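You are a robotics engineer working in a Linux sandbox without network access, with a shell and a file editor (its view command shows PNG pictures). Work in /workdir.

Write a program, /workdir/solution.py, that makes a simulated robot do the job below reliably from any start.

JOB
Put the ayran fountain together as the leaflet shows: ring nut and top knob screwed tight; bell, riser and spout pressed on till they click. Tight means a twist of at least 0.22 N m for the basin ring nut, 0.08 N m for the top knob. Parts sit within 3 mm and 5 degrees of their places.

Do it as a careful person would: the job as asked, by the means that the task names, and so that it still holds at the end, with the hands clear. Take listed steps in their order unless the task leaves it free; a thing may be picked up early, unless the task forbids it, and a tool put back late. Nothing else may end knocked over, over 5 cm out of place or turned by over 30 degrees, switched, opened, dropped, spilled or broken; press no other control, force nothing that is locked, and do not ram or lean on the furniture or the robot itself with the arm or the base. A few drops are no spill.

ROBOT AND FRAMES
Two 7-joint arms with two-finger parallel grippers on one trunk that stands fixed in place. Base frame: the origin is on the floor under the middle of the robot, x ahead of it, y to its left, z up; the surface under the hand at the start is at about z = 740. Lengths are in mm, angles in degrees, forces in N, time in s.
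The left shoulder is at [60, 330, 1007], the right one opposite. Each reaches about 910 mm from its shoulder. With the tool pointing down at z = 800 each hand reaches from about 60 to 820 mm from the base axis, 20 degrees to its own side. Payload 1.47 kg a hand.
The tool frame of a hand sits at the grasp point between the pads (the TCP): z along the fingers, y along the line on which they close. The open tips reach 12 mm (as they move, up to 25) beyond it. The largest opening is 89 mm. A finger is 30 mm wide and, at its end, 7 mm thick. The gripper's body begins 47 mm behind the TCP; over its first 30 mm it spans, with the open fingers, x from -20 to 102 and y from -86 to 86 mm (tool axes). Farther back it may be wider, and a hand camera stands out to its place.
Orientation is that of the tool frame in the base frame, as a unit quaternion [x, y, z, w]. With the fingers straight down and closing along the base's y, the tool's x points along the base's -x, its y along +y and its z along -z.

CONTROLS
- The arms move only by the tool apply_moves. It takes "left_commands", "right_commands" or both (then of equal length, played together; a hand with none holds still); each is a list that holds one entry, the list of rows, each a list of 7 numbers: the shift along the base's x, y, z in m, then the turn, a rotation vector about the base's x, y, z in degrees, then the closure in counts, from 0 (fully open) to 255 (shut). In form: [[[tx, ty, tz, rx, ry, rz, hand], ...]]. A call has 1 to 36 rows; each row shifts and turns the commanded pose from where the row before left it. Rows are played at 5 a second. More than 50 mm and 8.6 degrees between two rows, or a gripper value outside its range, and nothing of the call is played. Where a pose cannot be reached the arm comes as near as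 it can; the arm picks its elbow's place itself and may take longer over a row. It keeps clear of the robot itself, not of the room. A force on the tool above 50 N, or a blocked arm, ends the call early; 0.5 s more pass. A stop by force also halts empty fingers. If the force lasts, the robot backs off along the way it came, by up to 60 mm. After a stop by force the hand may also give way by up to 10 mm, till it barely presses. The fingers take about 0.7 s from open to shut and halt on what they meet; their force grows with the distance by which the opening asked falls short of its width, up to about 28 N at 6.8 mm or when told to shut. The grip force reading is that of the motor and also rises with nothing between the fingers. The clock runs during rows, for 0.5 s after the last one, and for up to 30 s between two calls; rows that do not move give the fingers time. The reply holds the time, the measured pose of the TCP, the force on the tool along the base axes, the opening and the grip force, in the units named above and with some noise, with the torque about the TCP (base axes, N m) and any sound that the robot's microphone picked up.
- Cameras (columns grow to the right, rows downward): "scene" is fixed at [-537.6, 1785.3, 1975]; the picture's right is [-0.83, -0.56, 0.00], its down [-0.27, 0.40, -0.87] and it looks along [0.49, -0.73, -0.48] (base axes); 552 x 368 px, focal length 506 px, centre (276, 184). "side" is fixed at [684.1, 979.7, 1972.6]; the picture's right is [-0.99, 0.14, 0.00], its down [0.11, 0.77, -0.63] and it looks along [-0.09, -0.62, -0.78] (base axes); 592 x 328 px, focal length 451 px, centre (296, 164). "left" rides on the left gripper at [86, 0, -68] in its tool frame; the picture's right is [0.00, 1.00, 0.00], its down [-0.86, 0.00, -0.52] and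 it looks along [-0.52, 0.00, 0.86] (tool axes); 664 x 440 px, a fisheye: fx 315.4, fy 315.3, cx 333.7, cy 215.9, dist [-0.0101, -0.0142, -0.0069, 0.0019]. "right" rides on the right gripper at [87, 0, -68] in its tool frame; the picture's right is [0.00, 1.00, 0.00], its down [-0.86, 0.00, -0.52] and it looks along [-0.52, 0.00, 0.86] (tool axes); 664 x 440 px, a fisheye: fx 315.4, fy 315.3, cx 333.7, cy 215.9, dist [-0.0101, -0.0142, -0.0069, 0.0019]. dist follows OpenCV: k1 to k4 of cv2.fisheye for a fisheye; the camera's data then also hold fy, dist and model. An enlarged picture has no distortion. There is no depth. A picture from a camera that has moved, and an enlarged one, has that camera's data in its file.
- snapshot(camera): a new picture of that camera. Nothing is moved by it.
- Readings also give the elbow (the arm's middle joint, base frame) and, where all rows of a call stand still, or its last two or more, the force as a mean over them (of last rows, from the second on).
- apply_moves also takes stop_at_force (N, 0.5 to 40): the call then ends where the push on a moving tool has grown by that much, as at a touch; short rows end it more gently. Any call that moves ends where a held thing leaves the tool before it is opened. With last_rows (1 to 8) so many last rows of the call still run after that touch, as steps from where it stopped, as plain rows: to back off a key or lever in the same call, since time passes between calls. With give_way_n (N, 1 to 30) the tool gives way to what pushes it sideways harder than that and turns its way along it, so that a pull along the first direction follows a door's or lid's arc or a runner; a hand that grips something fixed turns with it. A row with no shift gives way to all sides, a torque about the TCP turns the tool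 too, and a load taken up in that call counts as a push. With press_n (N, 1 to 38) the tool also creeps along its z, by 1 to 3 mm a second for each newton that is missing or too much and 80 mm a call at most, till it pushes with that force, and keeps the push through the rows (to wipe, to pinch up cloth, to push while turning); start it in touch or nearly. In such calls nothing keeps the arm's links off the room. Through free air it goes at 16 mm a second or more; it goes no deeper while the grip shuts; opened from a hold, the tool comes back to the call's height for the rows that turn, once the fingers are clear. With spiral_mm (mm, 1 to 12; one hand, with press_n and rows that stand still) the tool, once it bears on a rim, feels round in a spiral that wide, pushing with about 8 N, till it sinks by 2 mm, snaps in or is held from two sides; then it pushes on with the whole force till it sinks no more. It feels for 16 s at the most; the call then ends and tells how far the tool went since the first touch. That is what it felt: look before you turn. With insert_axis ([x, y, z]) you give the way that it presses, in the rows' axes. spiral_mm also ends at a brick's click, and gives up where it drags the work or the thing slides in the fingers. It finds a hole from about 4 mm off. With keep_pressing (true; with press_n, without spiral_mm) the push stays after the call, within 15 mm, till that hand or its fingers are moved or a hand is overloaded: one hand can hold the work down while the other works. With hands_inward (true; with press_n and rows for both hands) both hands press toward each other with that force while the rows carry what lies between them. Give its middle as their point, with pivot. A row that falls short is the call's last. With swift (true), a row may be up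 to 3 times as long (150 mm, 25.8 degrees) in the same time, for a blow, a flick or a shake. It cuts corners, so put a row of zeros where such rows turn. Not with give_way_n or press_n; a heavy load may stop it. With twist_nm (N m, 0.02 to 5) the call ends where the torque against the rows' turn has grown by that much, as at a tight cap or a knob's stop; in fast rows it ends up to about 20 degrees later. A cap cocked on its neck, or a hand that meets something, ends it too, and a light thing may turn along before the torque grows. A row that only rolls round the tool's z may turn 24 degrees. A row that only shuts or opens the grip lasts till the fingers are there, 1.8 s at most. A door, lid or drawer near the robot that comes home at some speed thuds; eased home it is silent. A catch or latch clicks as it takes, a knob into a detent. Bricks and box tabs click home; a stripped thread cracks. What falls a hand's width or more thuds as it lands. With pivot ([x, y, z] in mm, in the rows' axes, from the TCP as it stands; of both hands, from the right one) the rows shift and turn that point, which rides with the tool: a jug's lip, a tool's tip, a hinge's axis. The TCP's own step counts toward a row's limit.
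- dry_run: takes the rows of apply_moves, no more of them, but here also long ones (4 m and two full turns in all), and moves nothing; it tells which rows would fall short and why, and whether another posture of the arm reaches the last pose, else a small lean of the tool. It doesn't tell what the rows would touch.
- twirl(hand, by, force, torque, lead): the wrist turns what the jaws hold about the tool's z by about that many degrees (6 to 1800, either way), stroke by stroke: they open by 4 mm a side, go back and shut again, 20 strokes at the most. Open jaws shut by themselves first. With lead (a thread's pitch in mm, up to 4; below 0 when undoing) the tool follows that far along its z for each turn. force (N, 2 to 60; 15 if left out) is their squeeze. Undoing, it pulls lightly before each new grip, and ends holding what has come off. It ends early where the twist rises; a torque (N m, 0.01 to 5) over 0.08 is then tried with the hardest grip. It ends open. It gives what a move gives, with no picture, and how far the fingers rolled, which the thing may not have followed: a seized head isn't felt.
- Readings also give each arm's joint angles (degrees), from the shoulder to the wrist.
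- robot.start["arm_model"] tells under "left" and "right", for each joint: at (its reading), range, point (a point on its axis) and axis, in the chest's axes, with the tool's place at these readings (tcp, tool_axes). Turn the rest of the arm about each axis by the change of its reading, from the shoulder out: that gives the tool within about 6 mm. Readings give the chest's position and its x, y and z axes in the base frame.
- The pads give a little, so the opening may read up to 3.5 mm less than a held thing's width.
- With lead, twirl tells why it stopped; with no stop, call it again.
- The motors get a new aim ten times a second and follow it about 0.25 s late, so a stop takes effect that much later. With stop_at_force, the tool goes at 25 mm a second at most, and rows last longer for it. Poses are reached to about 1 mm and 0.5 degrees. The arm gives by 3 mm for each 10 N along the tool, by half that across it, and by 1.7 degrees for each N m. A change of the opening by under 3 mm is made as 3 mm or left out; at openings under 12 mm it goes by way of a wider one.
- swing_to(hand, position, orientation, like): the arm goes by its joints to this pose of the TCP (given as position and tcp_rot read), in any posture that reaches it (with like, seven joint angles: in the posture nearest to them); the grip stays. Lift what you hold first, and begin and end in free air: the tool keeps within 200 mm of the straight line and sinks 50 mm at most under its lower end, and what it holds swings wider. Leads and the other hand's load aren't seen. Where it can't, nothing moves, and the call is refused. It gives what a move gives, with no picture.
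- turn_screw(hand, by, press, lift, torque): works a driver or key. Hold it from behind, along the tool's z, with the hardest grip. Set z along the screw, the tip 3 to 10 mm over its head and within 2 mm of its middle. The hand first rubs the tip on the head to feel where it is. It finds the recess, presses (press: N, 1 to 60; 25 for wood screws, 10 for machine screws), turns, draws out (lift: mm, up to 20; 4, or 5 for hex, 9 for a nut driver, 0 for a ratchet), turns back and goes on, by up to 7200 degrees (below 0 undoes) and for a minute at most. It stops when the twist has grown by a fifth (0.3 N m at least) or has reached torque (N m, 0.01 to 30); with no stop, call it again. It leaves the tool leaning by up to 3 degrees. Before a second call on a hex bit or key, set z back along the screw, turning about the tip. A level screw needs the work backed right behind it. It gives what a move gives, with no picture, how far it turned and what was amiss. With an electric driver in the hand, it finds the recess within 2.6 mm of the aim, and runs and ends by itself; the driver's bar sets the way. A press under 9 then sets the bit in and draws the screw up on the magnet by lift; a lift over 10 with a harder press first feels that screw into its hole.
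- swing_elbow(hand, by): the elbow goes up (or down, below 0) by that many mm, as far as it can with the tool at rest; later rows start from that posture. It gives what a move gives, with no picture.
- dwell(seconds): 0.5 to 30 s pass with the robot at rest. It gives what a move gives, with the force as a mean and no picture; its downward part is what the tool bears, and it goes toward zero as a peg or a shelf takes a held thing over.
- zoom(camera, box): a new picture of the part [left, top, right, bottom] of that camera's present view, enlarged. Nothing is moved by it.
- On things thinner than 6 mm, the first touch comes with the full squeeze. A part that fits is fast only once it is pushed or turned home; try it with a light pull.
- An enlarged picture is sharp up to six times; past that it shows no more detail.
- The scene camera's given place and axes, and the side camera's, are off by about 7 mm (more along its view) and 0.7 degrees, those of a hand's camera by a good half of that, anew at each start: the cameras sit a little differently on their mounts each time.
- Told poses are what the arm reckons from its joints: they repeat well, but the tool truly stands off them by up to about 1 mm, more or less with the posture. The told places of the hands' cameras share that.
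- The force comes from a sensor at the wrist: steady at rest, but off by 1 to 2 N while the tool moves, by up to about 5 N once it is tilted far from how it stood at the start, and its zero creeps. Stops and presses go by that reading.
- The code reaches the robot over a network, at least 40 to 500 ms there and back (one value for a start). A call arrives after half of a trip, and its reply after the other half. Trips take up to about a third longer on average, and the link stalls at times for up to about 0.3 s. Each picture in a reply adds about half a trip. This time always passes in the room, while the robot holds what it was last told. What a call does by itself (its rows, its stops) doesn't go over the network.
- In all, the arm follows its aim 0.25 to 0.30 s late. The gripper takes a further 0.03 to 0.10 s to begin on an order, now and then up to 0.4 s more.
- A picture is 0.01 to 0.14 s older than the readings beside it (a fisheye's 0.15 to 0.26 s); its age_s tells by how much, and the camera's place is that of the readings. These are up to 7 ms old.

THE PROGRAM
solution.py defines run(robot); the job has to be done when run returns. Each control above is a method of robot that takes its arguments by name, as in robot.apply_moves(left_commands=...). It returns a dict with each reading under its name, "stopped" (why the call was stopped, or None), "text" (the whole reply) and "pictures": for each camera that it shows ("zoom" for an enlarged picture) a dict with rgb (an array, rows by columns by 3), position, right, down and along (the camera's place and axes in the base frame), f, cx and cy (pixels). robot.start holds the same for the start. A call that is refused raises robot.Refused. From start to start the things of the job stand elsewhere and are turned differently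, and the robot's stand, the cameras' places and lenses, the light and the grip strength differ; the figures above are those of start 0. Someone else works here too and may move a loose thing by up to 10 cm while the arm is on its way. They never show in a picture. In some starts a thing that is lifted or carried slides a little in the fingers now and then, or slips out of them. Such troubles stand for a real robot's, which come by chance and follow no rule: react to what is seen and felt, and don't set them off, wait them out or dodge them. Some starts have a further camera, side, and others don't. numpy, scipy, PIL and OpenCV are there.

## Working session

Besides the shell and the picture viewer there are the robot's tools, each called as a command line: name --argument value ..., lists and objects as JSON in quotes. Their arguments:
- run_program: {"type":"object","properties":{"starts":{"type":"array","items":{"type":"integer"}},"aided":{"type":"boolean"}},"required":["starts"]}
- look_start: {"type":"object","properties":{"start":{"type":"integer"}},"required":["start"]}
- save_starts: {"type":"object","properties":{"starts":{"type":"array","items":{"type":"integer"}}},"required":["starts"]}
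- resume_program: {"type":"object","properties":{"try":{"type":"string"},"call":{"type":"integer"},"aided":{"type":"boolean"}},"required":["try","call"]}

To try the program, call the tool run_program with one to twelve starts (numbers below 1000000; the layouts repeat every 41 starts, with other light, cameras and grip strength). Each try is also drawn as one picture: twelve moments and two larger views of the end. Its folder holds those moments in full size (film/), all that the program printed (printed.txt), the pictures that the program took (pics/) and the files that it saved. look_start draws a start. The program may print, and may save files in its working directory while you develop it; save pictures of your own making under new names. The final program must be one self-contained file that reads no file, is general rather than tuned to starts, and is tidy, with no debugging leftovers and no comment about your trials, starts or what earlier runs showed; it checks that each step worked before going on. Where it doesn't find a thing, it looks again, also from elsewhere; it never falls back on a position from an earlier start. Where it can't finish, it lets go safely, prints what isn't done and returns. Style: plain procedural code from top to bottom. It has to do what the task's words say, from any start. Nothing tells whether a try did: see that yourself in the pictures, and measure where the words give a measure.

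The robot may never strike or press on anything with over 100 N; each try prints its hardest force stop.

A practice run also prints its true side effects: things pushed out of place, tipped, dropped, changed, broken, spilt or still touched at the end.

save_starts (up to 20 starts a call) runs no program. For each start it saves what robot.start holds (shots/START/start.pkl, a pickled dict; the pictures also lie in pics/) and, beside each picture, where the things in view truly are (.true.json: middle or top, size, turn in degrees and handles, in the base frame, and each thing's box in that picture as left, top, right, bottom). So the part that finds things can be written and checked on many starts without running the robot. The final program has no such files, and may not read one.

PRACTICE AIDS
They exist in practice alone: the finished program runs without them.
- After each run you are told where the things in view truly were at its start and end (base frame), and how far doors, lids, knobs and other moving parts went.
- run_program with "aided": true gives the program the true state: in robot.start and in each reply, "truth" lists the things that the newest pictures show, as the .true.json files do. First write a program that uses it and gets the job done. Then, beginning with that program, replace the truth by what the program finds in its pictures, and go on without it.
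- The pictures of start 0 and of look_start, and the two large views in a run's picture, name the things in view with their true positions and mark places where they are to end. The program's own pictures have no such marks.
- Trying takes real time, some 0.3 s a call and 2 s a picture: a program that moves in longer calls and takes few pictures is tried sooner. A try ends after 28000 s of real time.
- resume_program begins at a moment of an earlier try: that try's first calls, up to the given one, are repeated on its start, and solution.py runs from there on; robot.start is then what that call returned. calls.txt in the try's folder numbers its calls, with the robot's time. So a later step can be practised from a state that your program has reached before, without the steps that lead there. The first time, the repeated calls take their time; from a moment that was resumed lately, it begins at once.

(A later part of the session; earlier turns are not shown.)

```bash
cd /workdir; for f in runs/041*/log.txt runs/03[0-9]*/log.txt; do grep -q "twirl" $f || continue; echo "== ${f:5:12}"; grep -B1 "twirl" $f | grep -E "^[0-9]+ t" | sed -E "s/\{.*\}//; s/ F \[.*\] w / w /; s/ g [0-9.]+ J/ J/; s/ E \[[^]]*\]//; s/head pan, tilt: \[[^]]*\] .//; s/fingers rolled: //; s/the twist at the wrist rose to the//" | cut -c1-160 | head -5; done 2>/dev/null | head -70; grep -E "^(279|28[0-3]) " runs/050_start8/log.txt | grep -o "J \[[^]]*\]"
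```

```text
== 041_start115
150 t352 twirl l   [619.6, 64.5, 831.9] w 61.6 J [-4, 45, 41, 86, -32, 62, -167] | 1080.0 / strokes: 7
151 t415 twirl l   [618.6, 65.2, 829.9] w 61.6 J [-3, 44, 39, 87, -30, 60, -159] | 890.0 / strokes: 6
152 t449 twirl l   [619.2, 64.2, 830.3] w 62.0 J [18, 38, 10, 87, -8, 56, -14] | 183.0 / strokes: 4 / stopped:  torque asked for
== 041_start47/
224 t449 twirl l   [640.2, 103.3, 835.4] w 63.9 J [-7, 45, 39, 85, -31, 62, -167] | 1090.0 / strokes: 7
225 t511 twirl l   [639.3, 103.0, 835.8] w 63.9 J [-6, 44, 38, 85, -28, 61, -159] | 890.0 / strokes: 6
226 t545 twirl l   [640.4, 102.6, 836.2] w 63.6 J [16, 37, 6, 87, -4, 56, -3] | 184.0 / strokes: 4 / stopped:  torque asked for
== 041_start50/
154 t408 twirl l   [614.0, 36.0, 833.8] w 63.2 J [-1, 46, 41, 84, -32, 62, -166] | 1080.0 / strokes: 7
155 t471 twirl l   [614.1, 35.2, 831.2] w 63.2 J [0, 45, 39, 84, -30, 61, -157] | 890.0 / strokes: 6
156 t506 twirl l   [614.3, 35.8, 831.3] w 61.5 J [21, 39, 9, 85, -7, 57, -8] | 183.0 / strokes: 4 / stopped:  torque asked for
== 041_start54/
137 t294 twirl l   [578.7, -14.6, 832.1] w 63.2 J [4, 45, 40, 85, -32, 62, -158] |  1080.0 / strokes: 7
138 t356 twirl l   [578.5, -14.3, 829.9] w 62.8 J [4, 46, 40, 84, -32, 62, -158] |  900.0 / strokes: 6
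139 t389 twirl l   [578.6, -14.1, 829.7] w 62.0 J [25, 38, 11, 86, -8, 57, -8] |  183.0 / strokes: 4 / stopped:  torque asked for
== 041_start57/
139 t343 twirl l   [644.4, 99.1, 832.0] w 63.6 J [-6, 46, 39, 83, -31, 62, -166] | 1090.0 / strokes: 7
140 t404 twirl l   [644.8, 99.9, 829.3] w 63.3 J [-5, 45, 37, 84, -29, 60, -158] | 890.0 / strokes: 6
141 t438 twirl l   [644.7, 99.3, 829.8] w 62.9 J [16, 39, 8, 85, -6, 56, -11] | 182.0 / strokes: 4 / stopped:  torque asked for
== 041_start61/
136 t302 twirl l   [675.1, 201.2, 833.0] w 64.0 J [-14, 44, 35, 85, -27, 59, -159] | 1070.0 / strokes: 7
137 t363 twirl l   [675.4, 200.5, 831.1] w 64.0 J [-13, 44, 34, 84, -28, 61, -159] | 900.0 / strokes: 6
138 t398 twirl l   [674.4, 200.8, 831.4] w 64.0 J [7, 38, 7, 86, -6, 56, -21] | 183.0 / strokes: 4 / stopped:  torque asked for
== 041_start67/
149 t325 twirl l   [464.3, 19.6, 833.1] w 62.9 J [-8, 26, 49, 118, -26, 47, -175] |  1100.0 / strokes: 7
150 t387 twirl l   [464.6, 19.0, 829.8] w 61.4 J [-8, 27, 49, 117, -27, 48, -174] |  900.0 / strokes: 6
151 t412 twirl l   [464.0, 19.7, 829.2] w 61.4 J [2, 22, 37, 118, -19, 46, -114] |  133.0 / strokes: 3 / stopped:  torque asked for
== 041_start70/
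170 t382 twirl l   [640.5, 89.4, 831.8] w 62.8 J [-5, 45, 38, 84, -30, 61, -162] | 1070.0 / strokes: 7
171 t445 twirl l   [640.2, 89.7, 830.3] w 61.5 J [-5, 45, 38, 84, -30, 61, -162] | 900.0 / strokes: 6
172 t479 twirl l   [640.6, 89.6, 829.9] w 61.5 J [16, 40, 9, 84, -8, 58, -18] | 182.0 / strokes: 4 / stopped:  torque asked for
== 041_start78/
263 t579 twirl l   [548.1, 105.2, 833.6] w 63.6 J [-19, 32, 48, 110, -30, 52, -175] | 1090.0 / strokes: 7
264 t642 twirl l   [548.7, 104.8, 831.3] w 63.6 J [-19, 32, 50, 110, -31, 52, -175] | 900.0 / strokes: 6
265 t675 twirl l   [548.3, 105.7, 831.5] w 64.0 J [10, 23, 16, 111, -8, 47, -8] | 172.0 / strokes: 4 / stopped:  torque asked for
== 041_start81/
130 t305 twirl l   [650.6, 148.3, 830.8] w 61.6 J [-12, 44, 39, 87, -30, 61, -162] | 1080.0 / strokes: 7
131 t367 twirl l   [650.4, 148.6, 828.5] w 61.6 J [-11, 43, 37, 87, -29, 60, -162] | 900.0 / strokes: 6
132 t400 twirl l   [649.9, 148.9, 829.0] w 61.6 J [12, 37, 7, 88, -6, 56, -12] | 183.0 / strokes: 4 / stopped:  torque asked for
== 041_start84/
274 t579 twirl l   [629.9, 73.7, 833.8] w 64.0 J [-4, 45, 39, 85, -31, 61, -159] |  1070.0 / strokes: 7
275 t642 twirl l   [629.3, 73.9, 832.2] w 64.0 J [-4, 45, 39, 85, -30, 61, -160] |  900.0 / strokes: 6
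276 t676 twirl l   [630.1, 73.2, 832.8] w 64.0 J [16, 38, 10, 86, -8, 56, -18] |  183.0 / strokes: 4 / stopped:  torque asked for
== 041_start85/
159 t366 twirl l   [607.6, 49.2, 831.8] w 64.0 J [-4, 44, 42, 88, -31, 60, -165] | 1080.0 / strokes: 7
160 t430 twirl l   [608.1, 49.2, 830.5] w 63.7 J [-4, 44, 41, 88, -31, 60, -166] | 900.0 / strokes: 6
161 t464 twirl l   [607.6, 49.1, 830.7] w 63.7 J [18, 36, 12, 90, -8, 54, -17] | 183.0 / strokes: 4 / stopped:  torque asked for
== 037_start42/
131 t342 twirl l   [641.5, 148.3, 833.8] w 62.7 J [-9, 39, 34, 91, -25, 57, -162] | 1080.0 / strokes: 7
132 t407 twirl l   [641.0, 148.5, 831.2] w 61.4 J [-11, 40, 36, 91, -28, 57, -162] | 900.0 / strokes: 6
133 t442 twirl l   [641.4, 148.1, 830.8] w 61.4 J [13, 35, 6, 92, -5, 53, -9] | 182.0 / strokes: 4 / stopped:  torque asked for
== 037_start65/
162 t357 twirl l   [410.7, 234.9, 833.2] w 61.7 J [13, -7, 2, 149, 0, 38, -150] | 1050.0 / strokes: 7
163 t420 twirl l   [410.7, 234.8, 830.2] w 61.7 J [17, -6, -2, 149, -1, 38, -150] | 900.0 / strokes: 6
164 t454 twirl l   [411.1, 234.8, 829.9] w 61.7 J [4, -6, 11, 149, 1, 38, 47] | 207.0 / strokes: 4 / stopped:  torque asked for
== 037_start71/
426 t764 twirl l   [550.4, -73.6, 831.4] w 61.6 J [14, 46, 36, 81, -29, 62, -150] | 1060.0 / strokes: 7
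427 t827 twirl l   [550.5, -73.7, 828.9] w 61.6 J [12, 48, 40, 81, -33, 63, -159] | 910.0 / strokes: 6
428 t860 twirl l   [550.3, -73.2, 827.8] w 61.9 J [31, 41, 12, 82, -10, 58, -12] | 183.0 / strokes: 4 / stopped:  torque asked for
J [39, 10, 10, 129, -2, 42, 5]
J [-16, 22, 67, 128, -30, 46, -175]
J [-17, 23, 68, 128, -31, 46, -176]
J [11, 10, 39, 129, -10, 42, -11]
J [3, 10, 47, 129, -12, 43, -59]
```

```bash
cd /workdir; wc -l src/*.py; cat tools/b.sh
```

```text
  135 src/10_const.py
   95 src/20_geom.py
  158 src/30_motion.py
  226 src/40_vision.py
   50 src/50_camera.py
  287 src/60_plan.py
  266 src/70_handle.py
   98 src/75_survey.py
  298 src/80_build.py
  125 src/xlib.py
 1738 total
#!/bin/bash
# build solution.py from the modules; with + the dev harness and stdin are appended
cd /workdir; cat src/[1-9]*.py > solution.py
if [ "$1" = "+" ]; then cat tools/dev.py - >> solution.py; fi
python3 -c "import ast;ast.parse(open('/workdir/solution.py').read())"
```

```bash
cd /workdir; cat src/80_build.py
```

```text
# ------------------------------------------------------------------ building
def look_at_host(name):
    """Measure the part that takes the held one, and with it where the fountain stands."""
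    host = THINGS[name]["host"]
    near_top = np.linalg.norm(cloud(host) - Z * height(host), axis=1) < (200 if name in ("gasket", "basin") else 50)
    view = picture_of(BUILDER, carry(job.at[host], cloud(host)[near_top]), 10,
                      [(name, load_pose(BUILDER))] + all_but(host))
    score, found = locate(view, model_of(host), [job.at[host]], np.eye(3), 7, (2, 2, 0.5, 0, 0, 2), 0.7)
    if score < FAIR:
        raise Trouble("the %s is not where it was" % host)
    move_fountain(found[:3, 3])


def look_at_shaft():
    """Measure how the square shaft is turned, and with it the base."""
    base = job.at["base"]
    park(HELPER)
    travel(BUILDER, rolled(BUILDER, base[:3, 3] + 150 * Z, -Z, 0))
    view = picture_of(BUILDER, carry(base, [82 * Z, 96 * Z]), 12)
    guesses = [base @ turn(Z, yaw) for yaw in range(-45, 45, 5)]
    score, found = locate(view, dict(model_of("shaft"), profile=[]), guesses, np.eye(3), 3, (1, 1, 0.3, 0, 0, 3), 0.3)
    if score < FAIR:
        raise Trouble("the shaft cannot be made out")
    job.at["base"] = pose(base[:3, 3], found[:3, :3])


def seating_turn(name):
    """The turn about the fountain's axis at which the arm can best set the part in its place."""
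    hold, points = job.held[BUILDER].hold, surroundings(job.at, job.built)
    options = []
    for yaw in range(0, 360, 90 if name == "impeller" else 15):
        low = seat(name, job.at["base"]) @ turn(Z, yaw) @ inverse(hold)
        high = shifted(low, Z * (THINGS[name]["entry"] + 30))
        cost = (25 * max(strain(BUILDER, low), strain(BUILDER, high)) ** 2 + 0.03 * abs(roll_of(BUILDER, low))
                + 3 * max(0, 20 - room(BUILDER, low, width(BUILDER), points)))
        options.append((-cost, turn(Z, yaw)))
    return best_of(options)[1]


def line_up(name):
    """Bring the held part over its place till it nearly meets the fountain; returns that place."""
    spin, entry = seating_turn(name), THINGS[name]["entry"]
    aside = {"basin": 140, "dish": 50}.get(name, 25)
    hover = shifted(seat(name, job.at["base"]) @ spin, Z * (entry + 38)) @ inverse(job.held[BUILDER].hold)
    travel(BUILDER, raised(BUILDER, shifted(hover, -aside * hover[:3, 0]), 0))
    if not look_in_hand(BUILDER):
        raise Trouble("the %s does not sit in the fingers as it should" % name)
    look_at_host(name)
    place = seat(name, job.at["base"]) @ spin
    goal = place @ inverse(job.held[BUILDER].hold)
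    line(BUILDER, shifted(goal, Z * (entry + 25)), step=12)
    line(BUILDER, shifted(goal, Z * (entry + 4)), step=5, rest=2, stop_at_force=5)
    settle(BUILDER, shifted(goal, Z * (entry + 4)))
    check_load(BUILDER)
    return place


def above(place):
    """How far the held part is above its place."""
    return load_pose(BUILDER)[2, 3] - place[2, 3]


def lower(name, place):
    """Lower the held part till it just bears; tells whether it went on that far."""
    bearing = THINGS[name].get("thread", (1.7 * ("clicks" in THINGS[name]),))[0]
    depth = max(0, above(place) - bearing + 0.7)
    count = int(depth / 1.5) + 1
    play(BUILDER, [[0, 0, -depth / count / 1000, 0, 0, 0]] * count, 2, stop_at_force=9 if name == "basin" else 5)
    return above(place) < bearing + 2


def relax():
    """Bring the commanded pose, which a push has led deeper, back to the tool."""
    swing(BUILDER, tool(BUILDER), joints(BUILDER))


def press(push, **options):
    play(BUILDER, [], 8, press_n=push, insert_axis=[0, 0, -1], **options)
    relax()


def set_on(name):
    """Set the held part on the fountain, feeling for the way in where it catches; returns its place."""
    for feeling in [dict(give_way_n=1.5), dict(spiral_mm=3)] * 2:
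        place = line_up(name)
        if lower(name, place):
            return place
        press(8, **feeling)
        if lower(name, place):
            return place
        lift(BUILDER, THINGS[name]["entry"] + 20 - above(place))
    raise Trouble("the %s does not go on" % name)


def snap_back():
    """Try a column that may be loose with a light pull; if it comes along, push it straight home."""
    start, idle = tool(BUILDER), force(BUILDER)
    line(BUILDER, shifted(start, 7 * Z), step=1, rest=2, stop_at_force=6.5)
    job.loose = int(tool(BUILDER)[2, 3] > start[2, 3] + 1)
    for _ in range(45):
        push = force(BUILDER) - idle
        if not job.loose or push[2] > 33:
            break
        sideways = 0.7 * ((start - tool(BUILDER))[:3, 3] + push / SWAY)[:2]
        play(BUILDER, [[*sideways / 1000, -0.0015, *0.5 * turn_between(tool(BUILDER), start)]], 3)
    relax()


def grip_stud(place):
    """The spout would slide through the pads, so the fingers go up to its stud and press on its top."""
    set_opening(BUILDER, THINGS["spout"]["grip"][0] + 10)
    goal = aimed(carry(place, Z * (29.5 + tip(6))), -Z, tool(BUILDER)[:3, 0])
    line(BUILDER, goal, step=8, rest=2)
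    settle(BUILDER, goal)
    set_opening(BUILDER, 0)


def press_home():
    """Press harder and harder till the part clicks; tells whether the whole column is then fast."""
    job.loose += 1
    for push in (20, 26, 33):
        if job.loose:
            press(push, give_way_n=1.5)
    for _ in range(2):
        if job.loose:
            snap_back()
    return not job.loose


def screw_nut(place):
    """Screw the ring nut tight; fingers in which it has slid first take a new grip round the thread."""
    thickness, low, _ = THINGS["ring nut"]["grip"]
    length, twist = THINGS["ring nut"]["thread"]
    grip = aimed(carry(place, Z * (length + low + 2.2 + tip(thickness))), -Z, tool(BUILDER)[:3, 0])
    if apart(tool(BUILDER), grip) > 1.5 or angle(tool(BUILDER)[:3, 2], -Z) > 1.5:
        set_opening(BUILDER, thickness + 8)
        line(BUILDER, grip, step=3, rest=2)
        settle(BUILDER, grip)
    for _ in range(6):
        if "torque asked for" in call("twirl", hand=BUILDER, by=1800, force=20, torque=twist, lead=1)["text"]:
            return True
    return False


def roll_wrist(position, roll, swivel=0):
    """Turn the builder's last joint alone; rows would stir the whole arm, and a jolt springs the bell off."""
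    like = np.add([*joints(BUILDER)[:6], roll], (0, 0, swivel, 0, 0, 0, 0))
    swing(BUILDER, aimed(position, -Z, (tool(BUILDER) @ turn(Z, joints(BUILDER)[6] - roll))[:3, 0]), like)


def side_push():
    """The level force on the builder's tool, reckoned from the torque at its wrist, which reads far steadier."""
    return force(BUILDER) * (1, 1, 0) + np.cross(Z, job.reading[BUILDER + "_ft_torque"]) / 0.142


def felt_axis(position, idle):
    """The position, moved toward where the pads feel the knob."""
    closing = tool(BUILDER)[:3, 1]
    push = (side_push() - idle) @ closing
    offset = (tool(BUILDER)[:3, 3] - position) @ closing + push / 5
    return position + 0.7 * offset * closing * (abs(push) > 0.3 and not job.loose)


def touch_knob(position, roll):
    """Shut the fingers lightly on the knob, anew if they push it aside; returns its axis and the idle side push."""
    thickness = THINGS["knob"]["grip"][0]
    for attempt in range(8):
        if width(BUILDER) < thickness + 4:
            set_opening(BUILDER, thickness + 9)
        roll_wrist(position, roll, 8 * (-1) ** attempt * (attempt > 0))
        if attempt < 6 and abs(carry(inverse(tool(BUILDER)), position)[1]) > 0.35 + 0.05 * attempt:
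            continue
        idle = side_push()
        set_opening(BUILDER, thickness - 1)
        position = felt_axis(position, idle)
        if np.linalg.norm(side_push() - idle) < 1.2:
            break
    return position, idle


def screw_knob(place):
    """Run the knob down its thread with a light grip, which lets it centre itself, then twist it tight."""
    thickness = THINGS["knob"]["grip"][0]
    position = carry(place, Z * (6.5 + tip(thickness)))
    position = touch_knob(position, 60)[0]
    for count, strokes in enumerate((8, 2, 3, 3, 3)):
        for _ in range(strokes):
            position, idle = touch_knob(position, 150)
            if count > 1:
                set_opening(BUILDER, 0)
            for roll in (60, -40, -150):
                roll_wrist(position, roll)
                position = felt_axis(position, idle)
        for _ in range(6):
            position = touch_knob(position, 0)[0]
            set_opening(BUILDER, 0)
            if job.loose:
                snap_back()
                continue
            twisted = play(BUILDER, [[0, 0, 0, 0, 0, -4]] * 8, twist_nm=THINGS["knob"]["thread"][1])
            if not job.loose:
                break
        if not job.loose and "torque grew" in twisted["text"]:
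            return True
    return False


def fasten(name, place):
    """Screw or press the part home if it needs that; tells whether it is fast."""
    if name == "ring nut":
        return screw_nut(place)
    if name == "knob":
        return screw_knob(place) and not job.loose
    if name == "spout":
        grip_stud(place)
    return "clicks" not in THINGS[name] or press_home()


def check_seat(name, place):
    """Look at the part that was just let go; it has to sit level and all the way down."""
    view = picture_of(BUILDER, carry(place, cloud(name)), 10, all_but(name))
    guesses = [shifted(place, z * Z) for z in np.arange(-1, THINGS[name]["entry"] + 5)]
    score, found = locate(view, model_of(name), guesses, np.eye(3), 0, (0.3, 0.3, 2, 1.5, 1.5, 3), 0.25)
    if score < FAIR:
        del job.at[name]
        raise Trouble("the %s is not on the fountain" % name)
    if apart(found, place) > 2.8 or angle(found[:3, 2], Z) > 4.5:
        job.at[name] = pose(found[:3, 3], place[:3, :3])
        raise Trouble("the %s does not sit in its place" % name)


def mount(name):
    if name not in job.at:
        raise Trouble("the %s is nowhere to be seen" % name)
    if name == "impeller" and not is_on(name):
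        look_at_shaft()
    if is_on(name) and "thread" in THINGS[name]:
        pick(BUILDER, name, False)
        place = seat(name, job.at["base"])
    else:
        fetch(name)
        place = set_on(name)
    try:
        fast = fasten(name, place)
    finally:
        let_go(BUILDER, place)
    check_seat(name, place)
    if not fast:
        raise Trouble("the %s is not fast" % name)
    job.built.append(name)


def lay_out():
    """Bring the base and the parts to where the builder can work with them."""
    job.site = choose_site()
    for name in ORDER:
        if name in job.at and name not in job.built:
            make_handy(name)
    if apart(job.site, job.at["base"]) > 1:
        slide_base()


def free_hands():
    """Put down whatever is held and take both hands, open, out of the way."""
    for hand in (BUILDER, HELPER):
        if hand in job.held:
            set_down(hand)
        park(hand)
        set_opening(hand, OPEN)


def build():
    free_hands()
    survey()
    lay_out()
    for name in ORDER[len(job.built) - 1:]:
        mount(name)


def persist(work, tries):
    """Do the work, beginning anew from how things then stand whenever a step goes wrong."""
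    for _ in range(tries):
        try:
            return work()
        except (Trouble, job.robot.Refused) as trouble:
            print("Starting over:", trouble)


def run(robot):
    begin(robot)
    for hand in (BUILDER, HELPER):
        if calibrate(hand) < SURE:
            swing_over(hand, 580, 330)
            calibrate(hand)
    persist(build, 10)
    persist(free_hands, 4)
    missing = [name for name in ORDER if name not in job.built]
    print("Not mounted: " + ", ".join(missing) if missing else "The fountain is put together.")
```

```bash
cd /workdir; cat src/10_const.py src/20_geom.py src/30_motion.py
```

```text
"""Put the ayran fountain together as its leaflet shows.

The parts are found and measured by fitting their outlines to the pictures of the
hand cameras.  The left hand builds; the right hand fetches what the left cannot
reach and turns the parts that lie on their sides.  Lengths are in mm, angles in
degrees, forces in N, and a pose is a 4 x 4 matrix in the robot's base frame.
"""
from itertools import product
from types import SimpleNamespace

import cv2
import numpy as np
from scipy.spatial import cKDTree
from scipy.spatial.transform import Rotation

TABLE = 740.0
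X, Y, Z = np.eye(3)
BUILDER, HELPER = "left", "right"
SIDE = {"left": 1, "right": -1}

# ---------------------------------------------------------------- the things
# The leaflet's origin is the middle of its lower edge; its sheet leans back along this direction.
UP_THE_SHEET = np.array([np.sin(0.5), 0, np.cos(0.5)])

# A thing's z axis is the fountain's axis and its origin the middle of its underside.
# "profile" is its half section as (radius, height); "rods" are (from, to, radius),
# repeated "fold" times round the axis; a rod without thickness is a plain edge.
# "fins" are boxes, by their far corner, that hide what lies behind them.
# "lobes" are the number and depth of the ribs round it, and "spins" the turns about its axis
# that a fit tries out.
# "grip" is the thickness between the pads and the stretch of the axis that they may cover.
# "seat" is the height of the underside in the finished fountain, "host" the part that takes
# it, and "entry" how far above its seat it meets that part.  A part either "clicks" home, or
# has a "thread" (its length, and the twist in N m to tighten it with), or just rests there.
# "rests" are the ways in which a part can lie: the turn about its axis, the tilt of that axis,
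# the height of the origin, and the tilt at which to let it go again.  Where the two tilts differ
# the part is upset, and is righted by its "purchase": the thickness between the pads and the
# ends of the line that they are to cover.  Otherwise it is handed over as it lies, the helper's
# fingers covering it up to the height "share"; "ends" are the heights of two faces by which it
# can be moved as well, and how far short of its axis the finger tips then stay.
THINGS = {
    "base": dict(
        profile=[(0, 0), (85, 0), (85, 48), (83, 50), (74, 50), (74, 59), (66, 59), (66, 50),
                 (14, 50), (14, 78.4), (12.2, 82.4), (3.5, 82.4), (3.5, 96), (0, 96)],
        colour="blue", grip=(28, 61, 78), seat=0),
    "shaft": dict(
        profile=[(0, 82), (2.9, 82), (2.9, 95.5), (0, 95.5)],
        rods=[((2.8, -2.5, 96), (2.8, 2.5, 96), 0), ((3, -2.5, 82.5), (3, 2.5, 82.5), 0),
              ((2.8, 2.8, 83), (2.8, 2.8, 95), 0)],
        fold=4),
    "gasket": dict(
        profile=[(15.8, 0), (26, 0), (26, 9), (15.8, 9), (14.6, 7.8), (14.6, 1.2)],
        colour="red", grip=(52, 0, 9), seat=50, host="base", entry=32.4),
    "basin": dict(
        profile=[(15, 0), (79, 0), (105.3, 59.2), (101, 59.5), (80.4, 4.1), (15, 2.9)],
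        colour="copper", grip=(4, 0, 60), seat=59, host="base", entry=23.4),
    "ring nut": dict(
        profile=[(15.5, 0), (20.1, 0), (20.4, 0.3), (20.4, 15.6), (20.1, 15.9), (15.5, 15.9), (14.5, 14.9), (14.5, 1)],
        lobes=(12, 0.55), spins=(0, 7.5, 15, 22.5), colour="black", grip=(42.6, 1, 15.7),
        seat=62.5, host="base", entry=20, thread=(6, 0.3),
        rests=[(0, 90, 20.8, 20)], purchase=(42.2, (0, 0, 1), (0, 0, 15))),
    "impeller": dict(
        profile=[(0, 0), (8.5, 0), (8.5, 17), (7.5, 18), (0, 18)],
        rods=[((3.25, -3.25, z), (3.25, 3.25, z), 0) for z in (-0.1, 18.1)]
        + [((19, -1.35, z), (19, 1.35, z), 0) for z in (0, 9)]
        + [((9, y, z), (19, y, z), 0) for y in (-1.35, 1.35) for z in (0, 9)]
        + [((19, y, 0), (19, y, 9), 0) for y in (-1.35, 1.35)],
        fins=[(18.8, 1.15, 8.8), (1.15, 18.8, 8.8)], fold=4, colour="green", grip=(17, 8.7, 17),
        seat=82.5, host="base", entry=13.5,
        rests=[(45, 90, 14.4, 25), (45, 123.4, 17, 36), (45, 179.5, 18, 123.4)],
        purchase=(29, (-9.5, 9.5, 0), (-9.5, 9.5, 9))),
    "bell": dict(
        profile=[(22, 0), (26.5, 0), (26.5, 45), (13, 45), (13, 61), (10, 61), (8.6, 59.6),
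                 (8.6, 45), (0, 45), (0, 42), (22, 42)],
        colour="grey", grip=(26, 45, 61), seat=62.5, host="impeller", entry=38, clicks=True,
        rests=[(0, 90, 26.5, 10), (0, 130, 49.3, 90), (0, 179.5, 61, 100)],
        purchase=(53, (0, 0, 15), (0, 0, 40))),
    "riser": dict(
        profile=[(6.9, 0), (7.2, 0), (8.3, 1.5), (8.3, 32), (14.5, 32), (14.5, 36), (8.3, 36), (8.3, 90),
                 (7.2, 92), (6.9, 92)],
        colour="grey", grip=(16.4, 36, 72), seat=108, host="bell", entry=16, clicks=True,
        rests=[(0, 96.5, 18.2, 96.5)], share=29, ends=(32, 36, 10.2)),
    "dish": dict(
        profile=[(8.9, 0), (35.7, 0), (55.5, 21.5), (53, 21.5), (34.5, 2.5), (12.5, 2.5), (12.5, 31.6),
                 (10.1, 31.6), (8.9, 30.4)],
        colour="copper", grip=(25, 9, 31), seat=144, host="riser", entry=56),
    "spout": dict(
        profile=[(9.9, 0), (14, 0), (14, 24), (12, 26), (3, 26), (3, 34.5), (2, 36), (0, 36), (0, 14),
                 (8.6, 14), (8.6, 1.3)],
        rods=[((0, 14, 21.2), (0, 24.5, 27.2), 3.9), ((0, 26, 27.8), (0, 36.3, 24.6), 3.9),
              ((0, 38.6, 21), (0, 41, 10), 3.9)],
        fold=2, spins=range(-28, 29, 7), colour="brass", grip=(28, 0, 26),
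        seat=186, host="riser", entry=14, clicks=True,
        rests=[(0, 90, 14, 90), (0, 135, 26.9, 90)], share=10, ends=(0, 36, -4),
        purchase=(28, (0, 0, 1), (0, 0, 15))),
    "knob": dict(
        profile=[(4.3, 0), (10.1, 0), (10.6, 0.5), (10.6, 11.5), (10.5, 16), (7, 21), (3, 24.1), (2, 28), (0, 28),
                 (0, 10), (3.3, 10), (3.3, 1)],
        lobes=(10, 0.4), spins=(0, 9, 18, 27), colour="brass", grip=(22.8, 0, 12),
        seat=212, host="spout", entry=10, thread=(6, 0.12),
        rests=[(0, 90, 11.3, 90), (0, 125, 17.8, 90)], share=5, ends=(0, 28, -3.5),
        purchase=(22.8, (0, 0, 1), (0, 0, 12))),
    "stand": dict(
        profile=[(0, 3), (14, 3), (14, 21), (10.2, 21), (9.2, 20), (9.2, 4), (0, 4)],
        rods=[((35, -35, 3), (35, 0, 3), 0), ((35, 0, 3), (35, 35, 3), 0)],
        fold=4, colour="grey"),
    "leaflet": dict(
        profile=[],
        rods=[(w * UP_THE_SHEET - 210 * Y, w * UP_THE_SHEET + 210 * Y, 0) for w in (0, 7, 95)]
        + [(y * Y, y * Y + 150 * UP_THE_SHEET, 0) for y in (-210, -201, -100.5, 0, 100.5, 201, 210)]),
}
ORDER = ["gasket", "basin", "ring nut", "impeller", "bell", "riser", "dish", "spout", "knob"]
SEARCH_ORDER = ["leaflet", "base", "basin", "dish", "gasket", "impeller", "spout", "knob", "ring nut", "stand",
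                "bell", "riser"]
LOOKOUTS = [(HELPER, 570, -80), (HELPER, 570, -330), (BUILDER, 570, 80), (BUILDER, 570, 330),
            (BUILDER, 440, 200), (BUILDER, 640, 220), (HELPER, 440, -200), (HELPER, 640, -220)]
FAIR, SURE = 0.3, 0.55
SWIVELS = (0, -2, 2, -5, 5, -9, 9, -13, 13, -17, 17, -22, 22, -27, 27, -32, 32)
HUES = {"red": 2, "copper": 18, "brass": 41, "green": 133, "blue": 219}

# Straight stretches of the open fingers' outline as the hand's own camera sees it (tool frame).
FINGER_EDGES = [((9.2, 44.6, 11.38), (-9.5, 44.6, 11.38)), ((-15.2, 44.6, 4.9), (-15.2, 44.6, -23.7)),
                ((13, 51.5, 12.2), (13, 48, 12.2)), ((15, 51.8, 7.7), (15, 51.8, -4.7)),
                ((8, 58, -2.4), (8, 58, -22.5)), ((7, 65.78, -34.8), (7, 71.81, -40.99))]
OPEN = 88.8
# The force (N) with which the top of the fountain and the hand resist a millimetre of offset between them.
SWAY = 2.0

job = SimpleNamespace()


class Trouble(Exception):
    """A step did not go as planned."""


# ------------------------------------------------------------------ geometry
def unit(v):
    return v / np.linalg.norm(v, axis=-1, keepdims=True)


def dot(a, b):
    return (a * b).sum(-1, keepdims=True)


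def pose(position=(0, 0, 0), axes=np.eye(3)):
    result = np.eye(4)
    result[:3, :3], result[:3, 3] = axes, position
    return result


def turn(axis, degrees):
    return pose(axes=Rotation.from_rotvec(np.multiply(axis, degrees), degrees=True).as_matrix())


def aimed(position, z, x):
    """The pose with this z axis and its x axis as near to x as can be."""
    z = unit(np.asarray(z, float))
    x = unit(x - z * (x @ z))
    return pose(position, np.c_[x, np.cross(z, x), z])


def inverse(frame):
    return pose(-frame[:3, 3] @ frame[:3, :3], frame[:3, :3].T)


def carry(frame, points):
    """Points given in a frame (or in each of a stack of frames), in the frame's parent."""
    return np.asarray(points) @ np.swapaxes(frame[..., :3, :3], -1, -2) + (
        frame[:3, 3] if frame.ndim == 2 else frame[:, None, :3, 3])


def shifted(frame, shift):
    return pose(shift) @ frame


def apart(a, b):
    return np.linalg.norm(a[:3, 3] - b[:3, 3])


def turn_between(a, b):
    """The rotation vector that takes pose a's axes to pose b's."""
    return Rotation.from_matrix(b[:3, :3] @ a[:3, :3].T).as_rotvec(degrees=True)


def angle(a, b):
    return np.degrees(np.arccos(np.clip(dot(a, b)[..., 0], -1, 1)))


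def heading(v):
    return np.degrees(np.arctan2(v[1], v[0]))


def height(name):
    return max((z for _, z in THINGS[name]["profile"]), default=0)


def middle(name, frame):
    return carry(frame, Z * height(name) / 2)


def rods_of(name):
    fold = THINGS[name].get("fold", 1)
    return [(carry(turn(Z, 360 * k / fold), a), carry(turn(Z, 360 * k / fold), b), radius)
            for k in range(fold) for a, b, radius in THINGS[name].get("rods", [])]


def rests_of(name):
    return [(0, 0, 0, 0)] + THINGS[name].get("rests", [])


def nearest_rest(name, frame):
    return min(rests_of(name), key=lambda rest: abs(angle(frame[:3, 2], Z) - rest[1]))


def resting(name, spot, yaw, rest):
    """The pose of a thing that stands or lies on the spot with its middle over it."""
    spin, tilt, rise = rest[:3]
    frame = turn(Z, yaw) @ turn(Y, tilt) @ turn(Z, spin)
    return shifted(frame, [*(spot[:2] - middle(name, frame)[:2]), spot[2] + rise])


def lies(frame):
    return frame[2, 2] < 0.5


def upset(name, frame):
    _, tilt, _, release = nearest_rest(name, frame)
    return tilt != release


# ------------------------------------------------------------------ the arms
def call(control, **arguments):
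    reply = getattr(job.robot, control)(**arguments)
    if "left_position" in reply:
        job.reading = reply
    heard = reply["text"].partition("heard:")[2].partition("\n")[0]
    job.loose = max(0, job.loose + heard.count("pop") - heard.count("snap"))
    return reply


def other(hand):
    return HELPER if hand == BUILDER else BUILDER


def tool(hand):
    return pose(job.reading[hand + "_position"], Rotation.from_quat(job.reading[hand + "_tcp_rot"]).as_matrix())


def force(hand):
    return np.array(job.reading[hand + "_wrist_force"])


def joints(hand):
    return job.reading[hand + "_joint angles"]


def width(hand):
    return job.reading[hand + "_gripper_width"]


def tip(opening):
    """How far the finger tips reach beyond the TCP."""
    return np.sqrt(50 ** 2 - (opening / 2 - 11) ** 2) - 25


def hand_boxes(opening):
    """The hand as boxes (low corner, high corner) in its tool frame."""
    inner, end = opening / 2, tip(opening)
    knuckle = 53 + 0.37 * opening
    finger = [((-15, inner, end - 42), (15, inner + 7.5, end)), ((-8, inner, end - 45), (8, inner + 14, end - 11)),
              ((-14, inner, end - 62), (14, inner + 22, end - 39)), ((-8, inner, end - 95), (8, knuckle, end - 56))]
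    mirrored = [((a[0], -b[1], a[2]), (b[0], -a[1], b[2])) for a, b in finger]
    body = [((-24, -51, -90), (24, 51, -47)), ((-38, -51, -185), (38, 51, -90)), ((-48, -51, -260), (48, 51, -185)),
            ((-56, -20, -120), (-30, 20, -83)), ((40, -14, -100), (106, 14, -66))]
    return np.array(finger + mirrored + body, float)


def posture(hand, positions, along):
    """The elbow-up arm that has its TCP at these positions and its tool along these directions.

    Returns the wrist, its distance from the shoulder, the forearm's direction, and the
    direction across the tool from which the last joint counts its roll.
    """
    flange = positions - 247 * along - job.shoulder[hand]
    forearm = unit(flange * (1, 1, 0))
    for _ in range(4):
        outward = unit(forearm - along * dot(forearm, along))
        wrist = flange - 76 * outward
        stretch = np.linalg.norm(wrist, axis=-1, keepdims=True)
        dip = np.arccos(np.clip((stretch ** 2 + 351.2 ** 2 - 297.7 ** 2) / (2 * stretch * 351.2), -1, 1)) + 0.222
        line = wrist / stretch
        forearm = line * np.cos(dip) - unit(Z - line * line[..., 2:]) * np.sin(dip)
    return wrist + job.shoulder[hand], stretch[..., 0], forearm, outward


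def roll_of(hand, frames):
    outward = posture(hand, frames[..., :3, 3], frames[..., :3, 2])[3]
    return np.degrees(np.arctan2(dot(outward, frames[..., :3, 1]), dot(outward, frames[..., :3, 0])))[..., 0]


def strain(hand, frames):
    """How near the poses bring the arm to its limits; it cannot be relied on from 1 up."""
    wrist, stretch, forearm, _ = posture(hand, frames[..., :3, 3], frames[..., :3, 2])
    bend = angle(forearm, frames[..., :3, 2])
    to_other_arm = np.linalg.norm((wrist - job.shoulder[other(hand)] - 120 * X)[..., :2], axis=-1)
    nearness = [(stretch - 590) / 50, (260 - stretch) / 50, (40 - bend) / 20, (bend - 105) / 20,
                (np.abs(roll_of(hand, frames)) - 105) / 40, (240 - to_other_arm) / 60]
    return np.clip(np.max(nearness, axis=0), 0, None)


def rolled(hand, position, along, roll):
    """The tool pose with the last joint at about this roll; at 0 the camera is on the far side."""
    return aimed(position, along, posture(hand, position, along)[3]) @ turn(Z, -roll)


def glide(hand, start, goal, first_roll):
    """Poses along a straight line, turning the way that the last joint allows."""
    last_roll = roll_of(hand, goal)
    span = max(np.linalg.norm(goal[:3, 3] - start[:3, 3]) / 28,
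               (abs(last_roll - first_roll) + angle(start[:3, 2], goal[:3, 2])) / 5)
    parts = np.linspace(0, 1, int(span) + 3)[1:]
    parts = 0.5 * parts + 0.25 * (1 - np.cos(np.pi * parts))
    blends = [start + t * (goal - start) for t in parts]
    return [rolled(hand, blend[:3, 3], unit(blend[:3, 2]), first_roll + t * (last_roll - first_roll))
            for t, blend in zip(parts, blends)]


def present_roll(hand):
    joint = joints(hand)[6] * SIDE[hand]
    roll = roll_of(hand, tool(hand))
    return roll + 360 * round((joint - roll) / 360)


def elbow_up_joints(hand, frame):
    """Roughly the joint angles that hold the tool at this pose with the elbow on top."""
    wrist, _, forearm, _ = posture(hand, frame[:3, 3], frame[:3, 2])
    ahead = unit((wrist - job.shoulder[hand]) * (1, 1, 0))
    aside, elbow = np.cross(Z, ahead), wrist - 351.2 * forearm - job.shoulder[hand]
    lean = heading((elbow[2], elbow @ ahead)) - 5
    twist = heading((frame[:3, 2] @ np.cross(aside, forearm), frame[:3, 2] @ aside))
    return (-SIDE[hand] * heading(ahead), lean, 0, angle(unit(elbow), forearm), -SIDE[hand] * twist,
            angle(forearm, frame[:3, 2]), SIDE[hand] * roll_of(hand, frame))


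def rows_through(hand, frames, longest=40):
    rows = []
    for a, b in zip([tool(hand), *frames], frames):
        shift, rotation = b[:3, 3] - a[:3, 3], turn_between(a, b)
        count = int(max(np.linalg.norm(shift) / longest, np.linalg.norm(rotation) / 8.4)) + 1
        rows += [[*(shift / 1000 / count), *(rotation / count)]] * count
    return rows


def play(hand, rows, rest=0, **options):
    """Play rows of shift and turn, then rest for some rows; returns the last reply."""
    rows = [[*map(float, row), job.closure[hand]] for row in rows + [[0] * 6] * rest]
    for first in range(0, len(rows), 36):
        reply = call("apply_moves", **{hand + "_commands": [rows[first:first + 36]]}, **options)
        if reply["stopped"]:
            break
    return reply


def line(hand, goal, step=20, rest=1, **options):
    return play(hand, rows_through(hand, [goal], step), rest, **options)


def settle(hand, goal, tolerance=0.45):
    """Work the last bit of error out of the tool's pose; the joints stick a little."""
    for _ in range(5):
        error = np.r_[goal[:3, 3] - tool(hand)[:3, 3], turn_between(tool(hand), goal)]
        if np.linalg.norm(error * (1, 1, 0.5, 0.6, 0.6, 0.2)) < tolerance:
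            return
        play(hand, [list(0.7 * error * (1e-3, 1e-3, 1e-3, 1, 1, 1))], 2)


def swing(hand, goal, like):
    """Go to the goal by the joints, in the posture nearest to these angles."""
    call("swing_to", hand=hand, position=goal[:3, 3].tolist(), like=[float(joint) for joint in like],
         orientation=Rotation.from_matrix(goal[:3, :3]).as_quat().tolist())


def set_opening(hand, opening):
    job.closure[hand] = int(np.clip(round((OPEN - opening) / 0.349), 0, 255))
    play(hand, [], 1)
    return width(hand)
```

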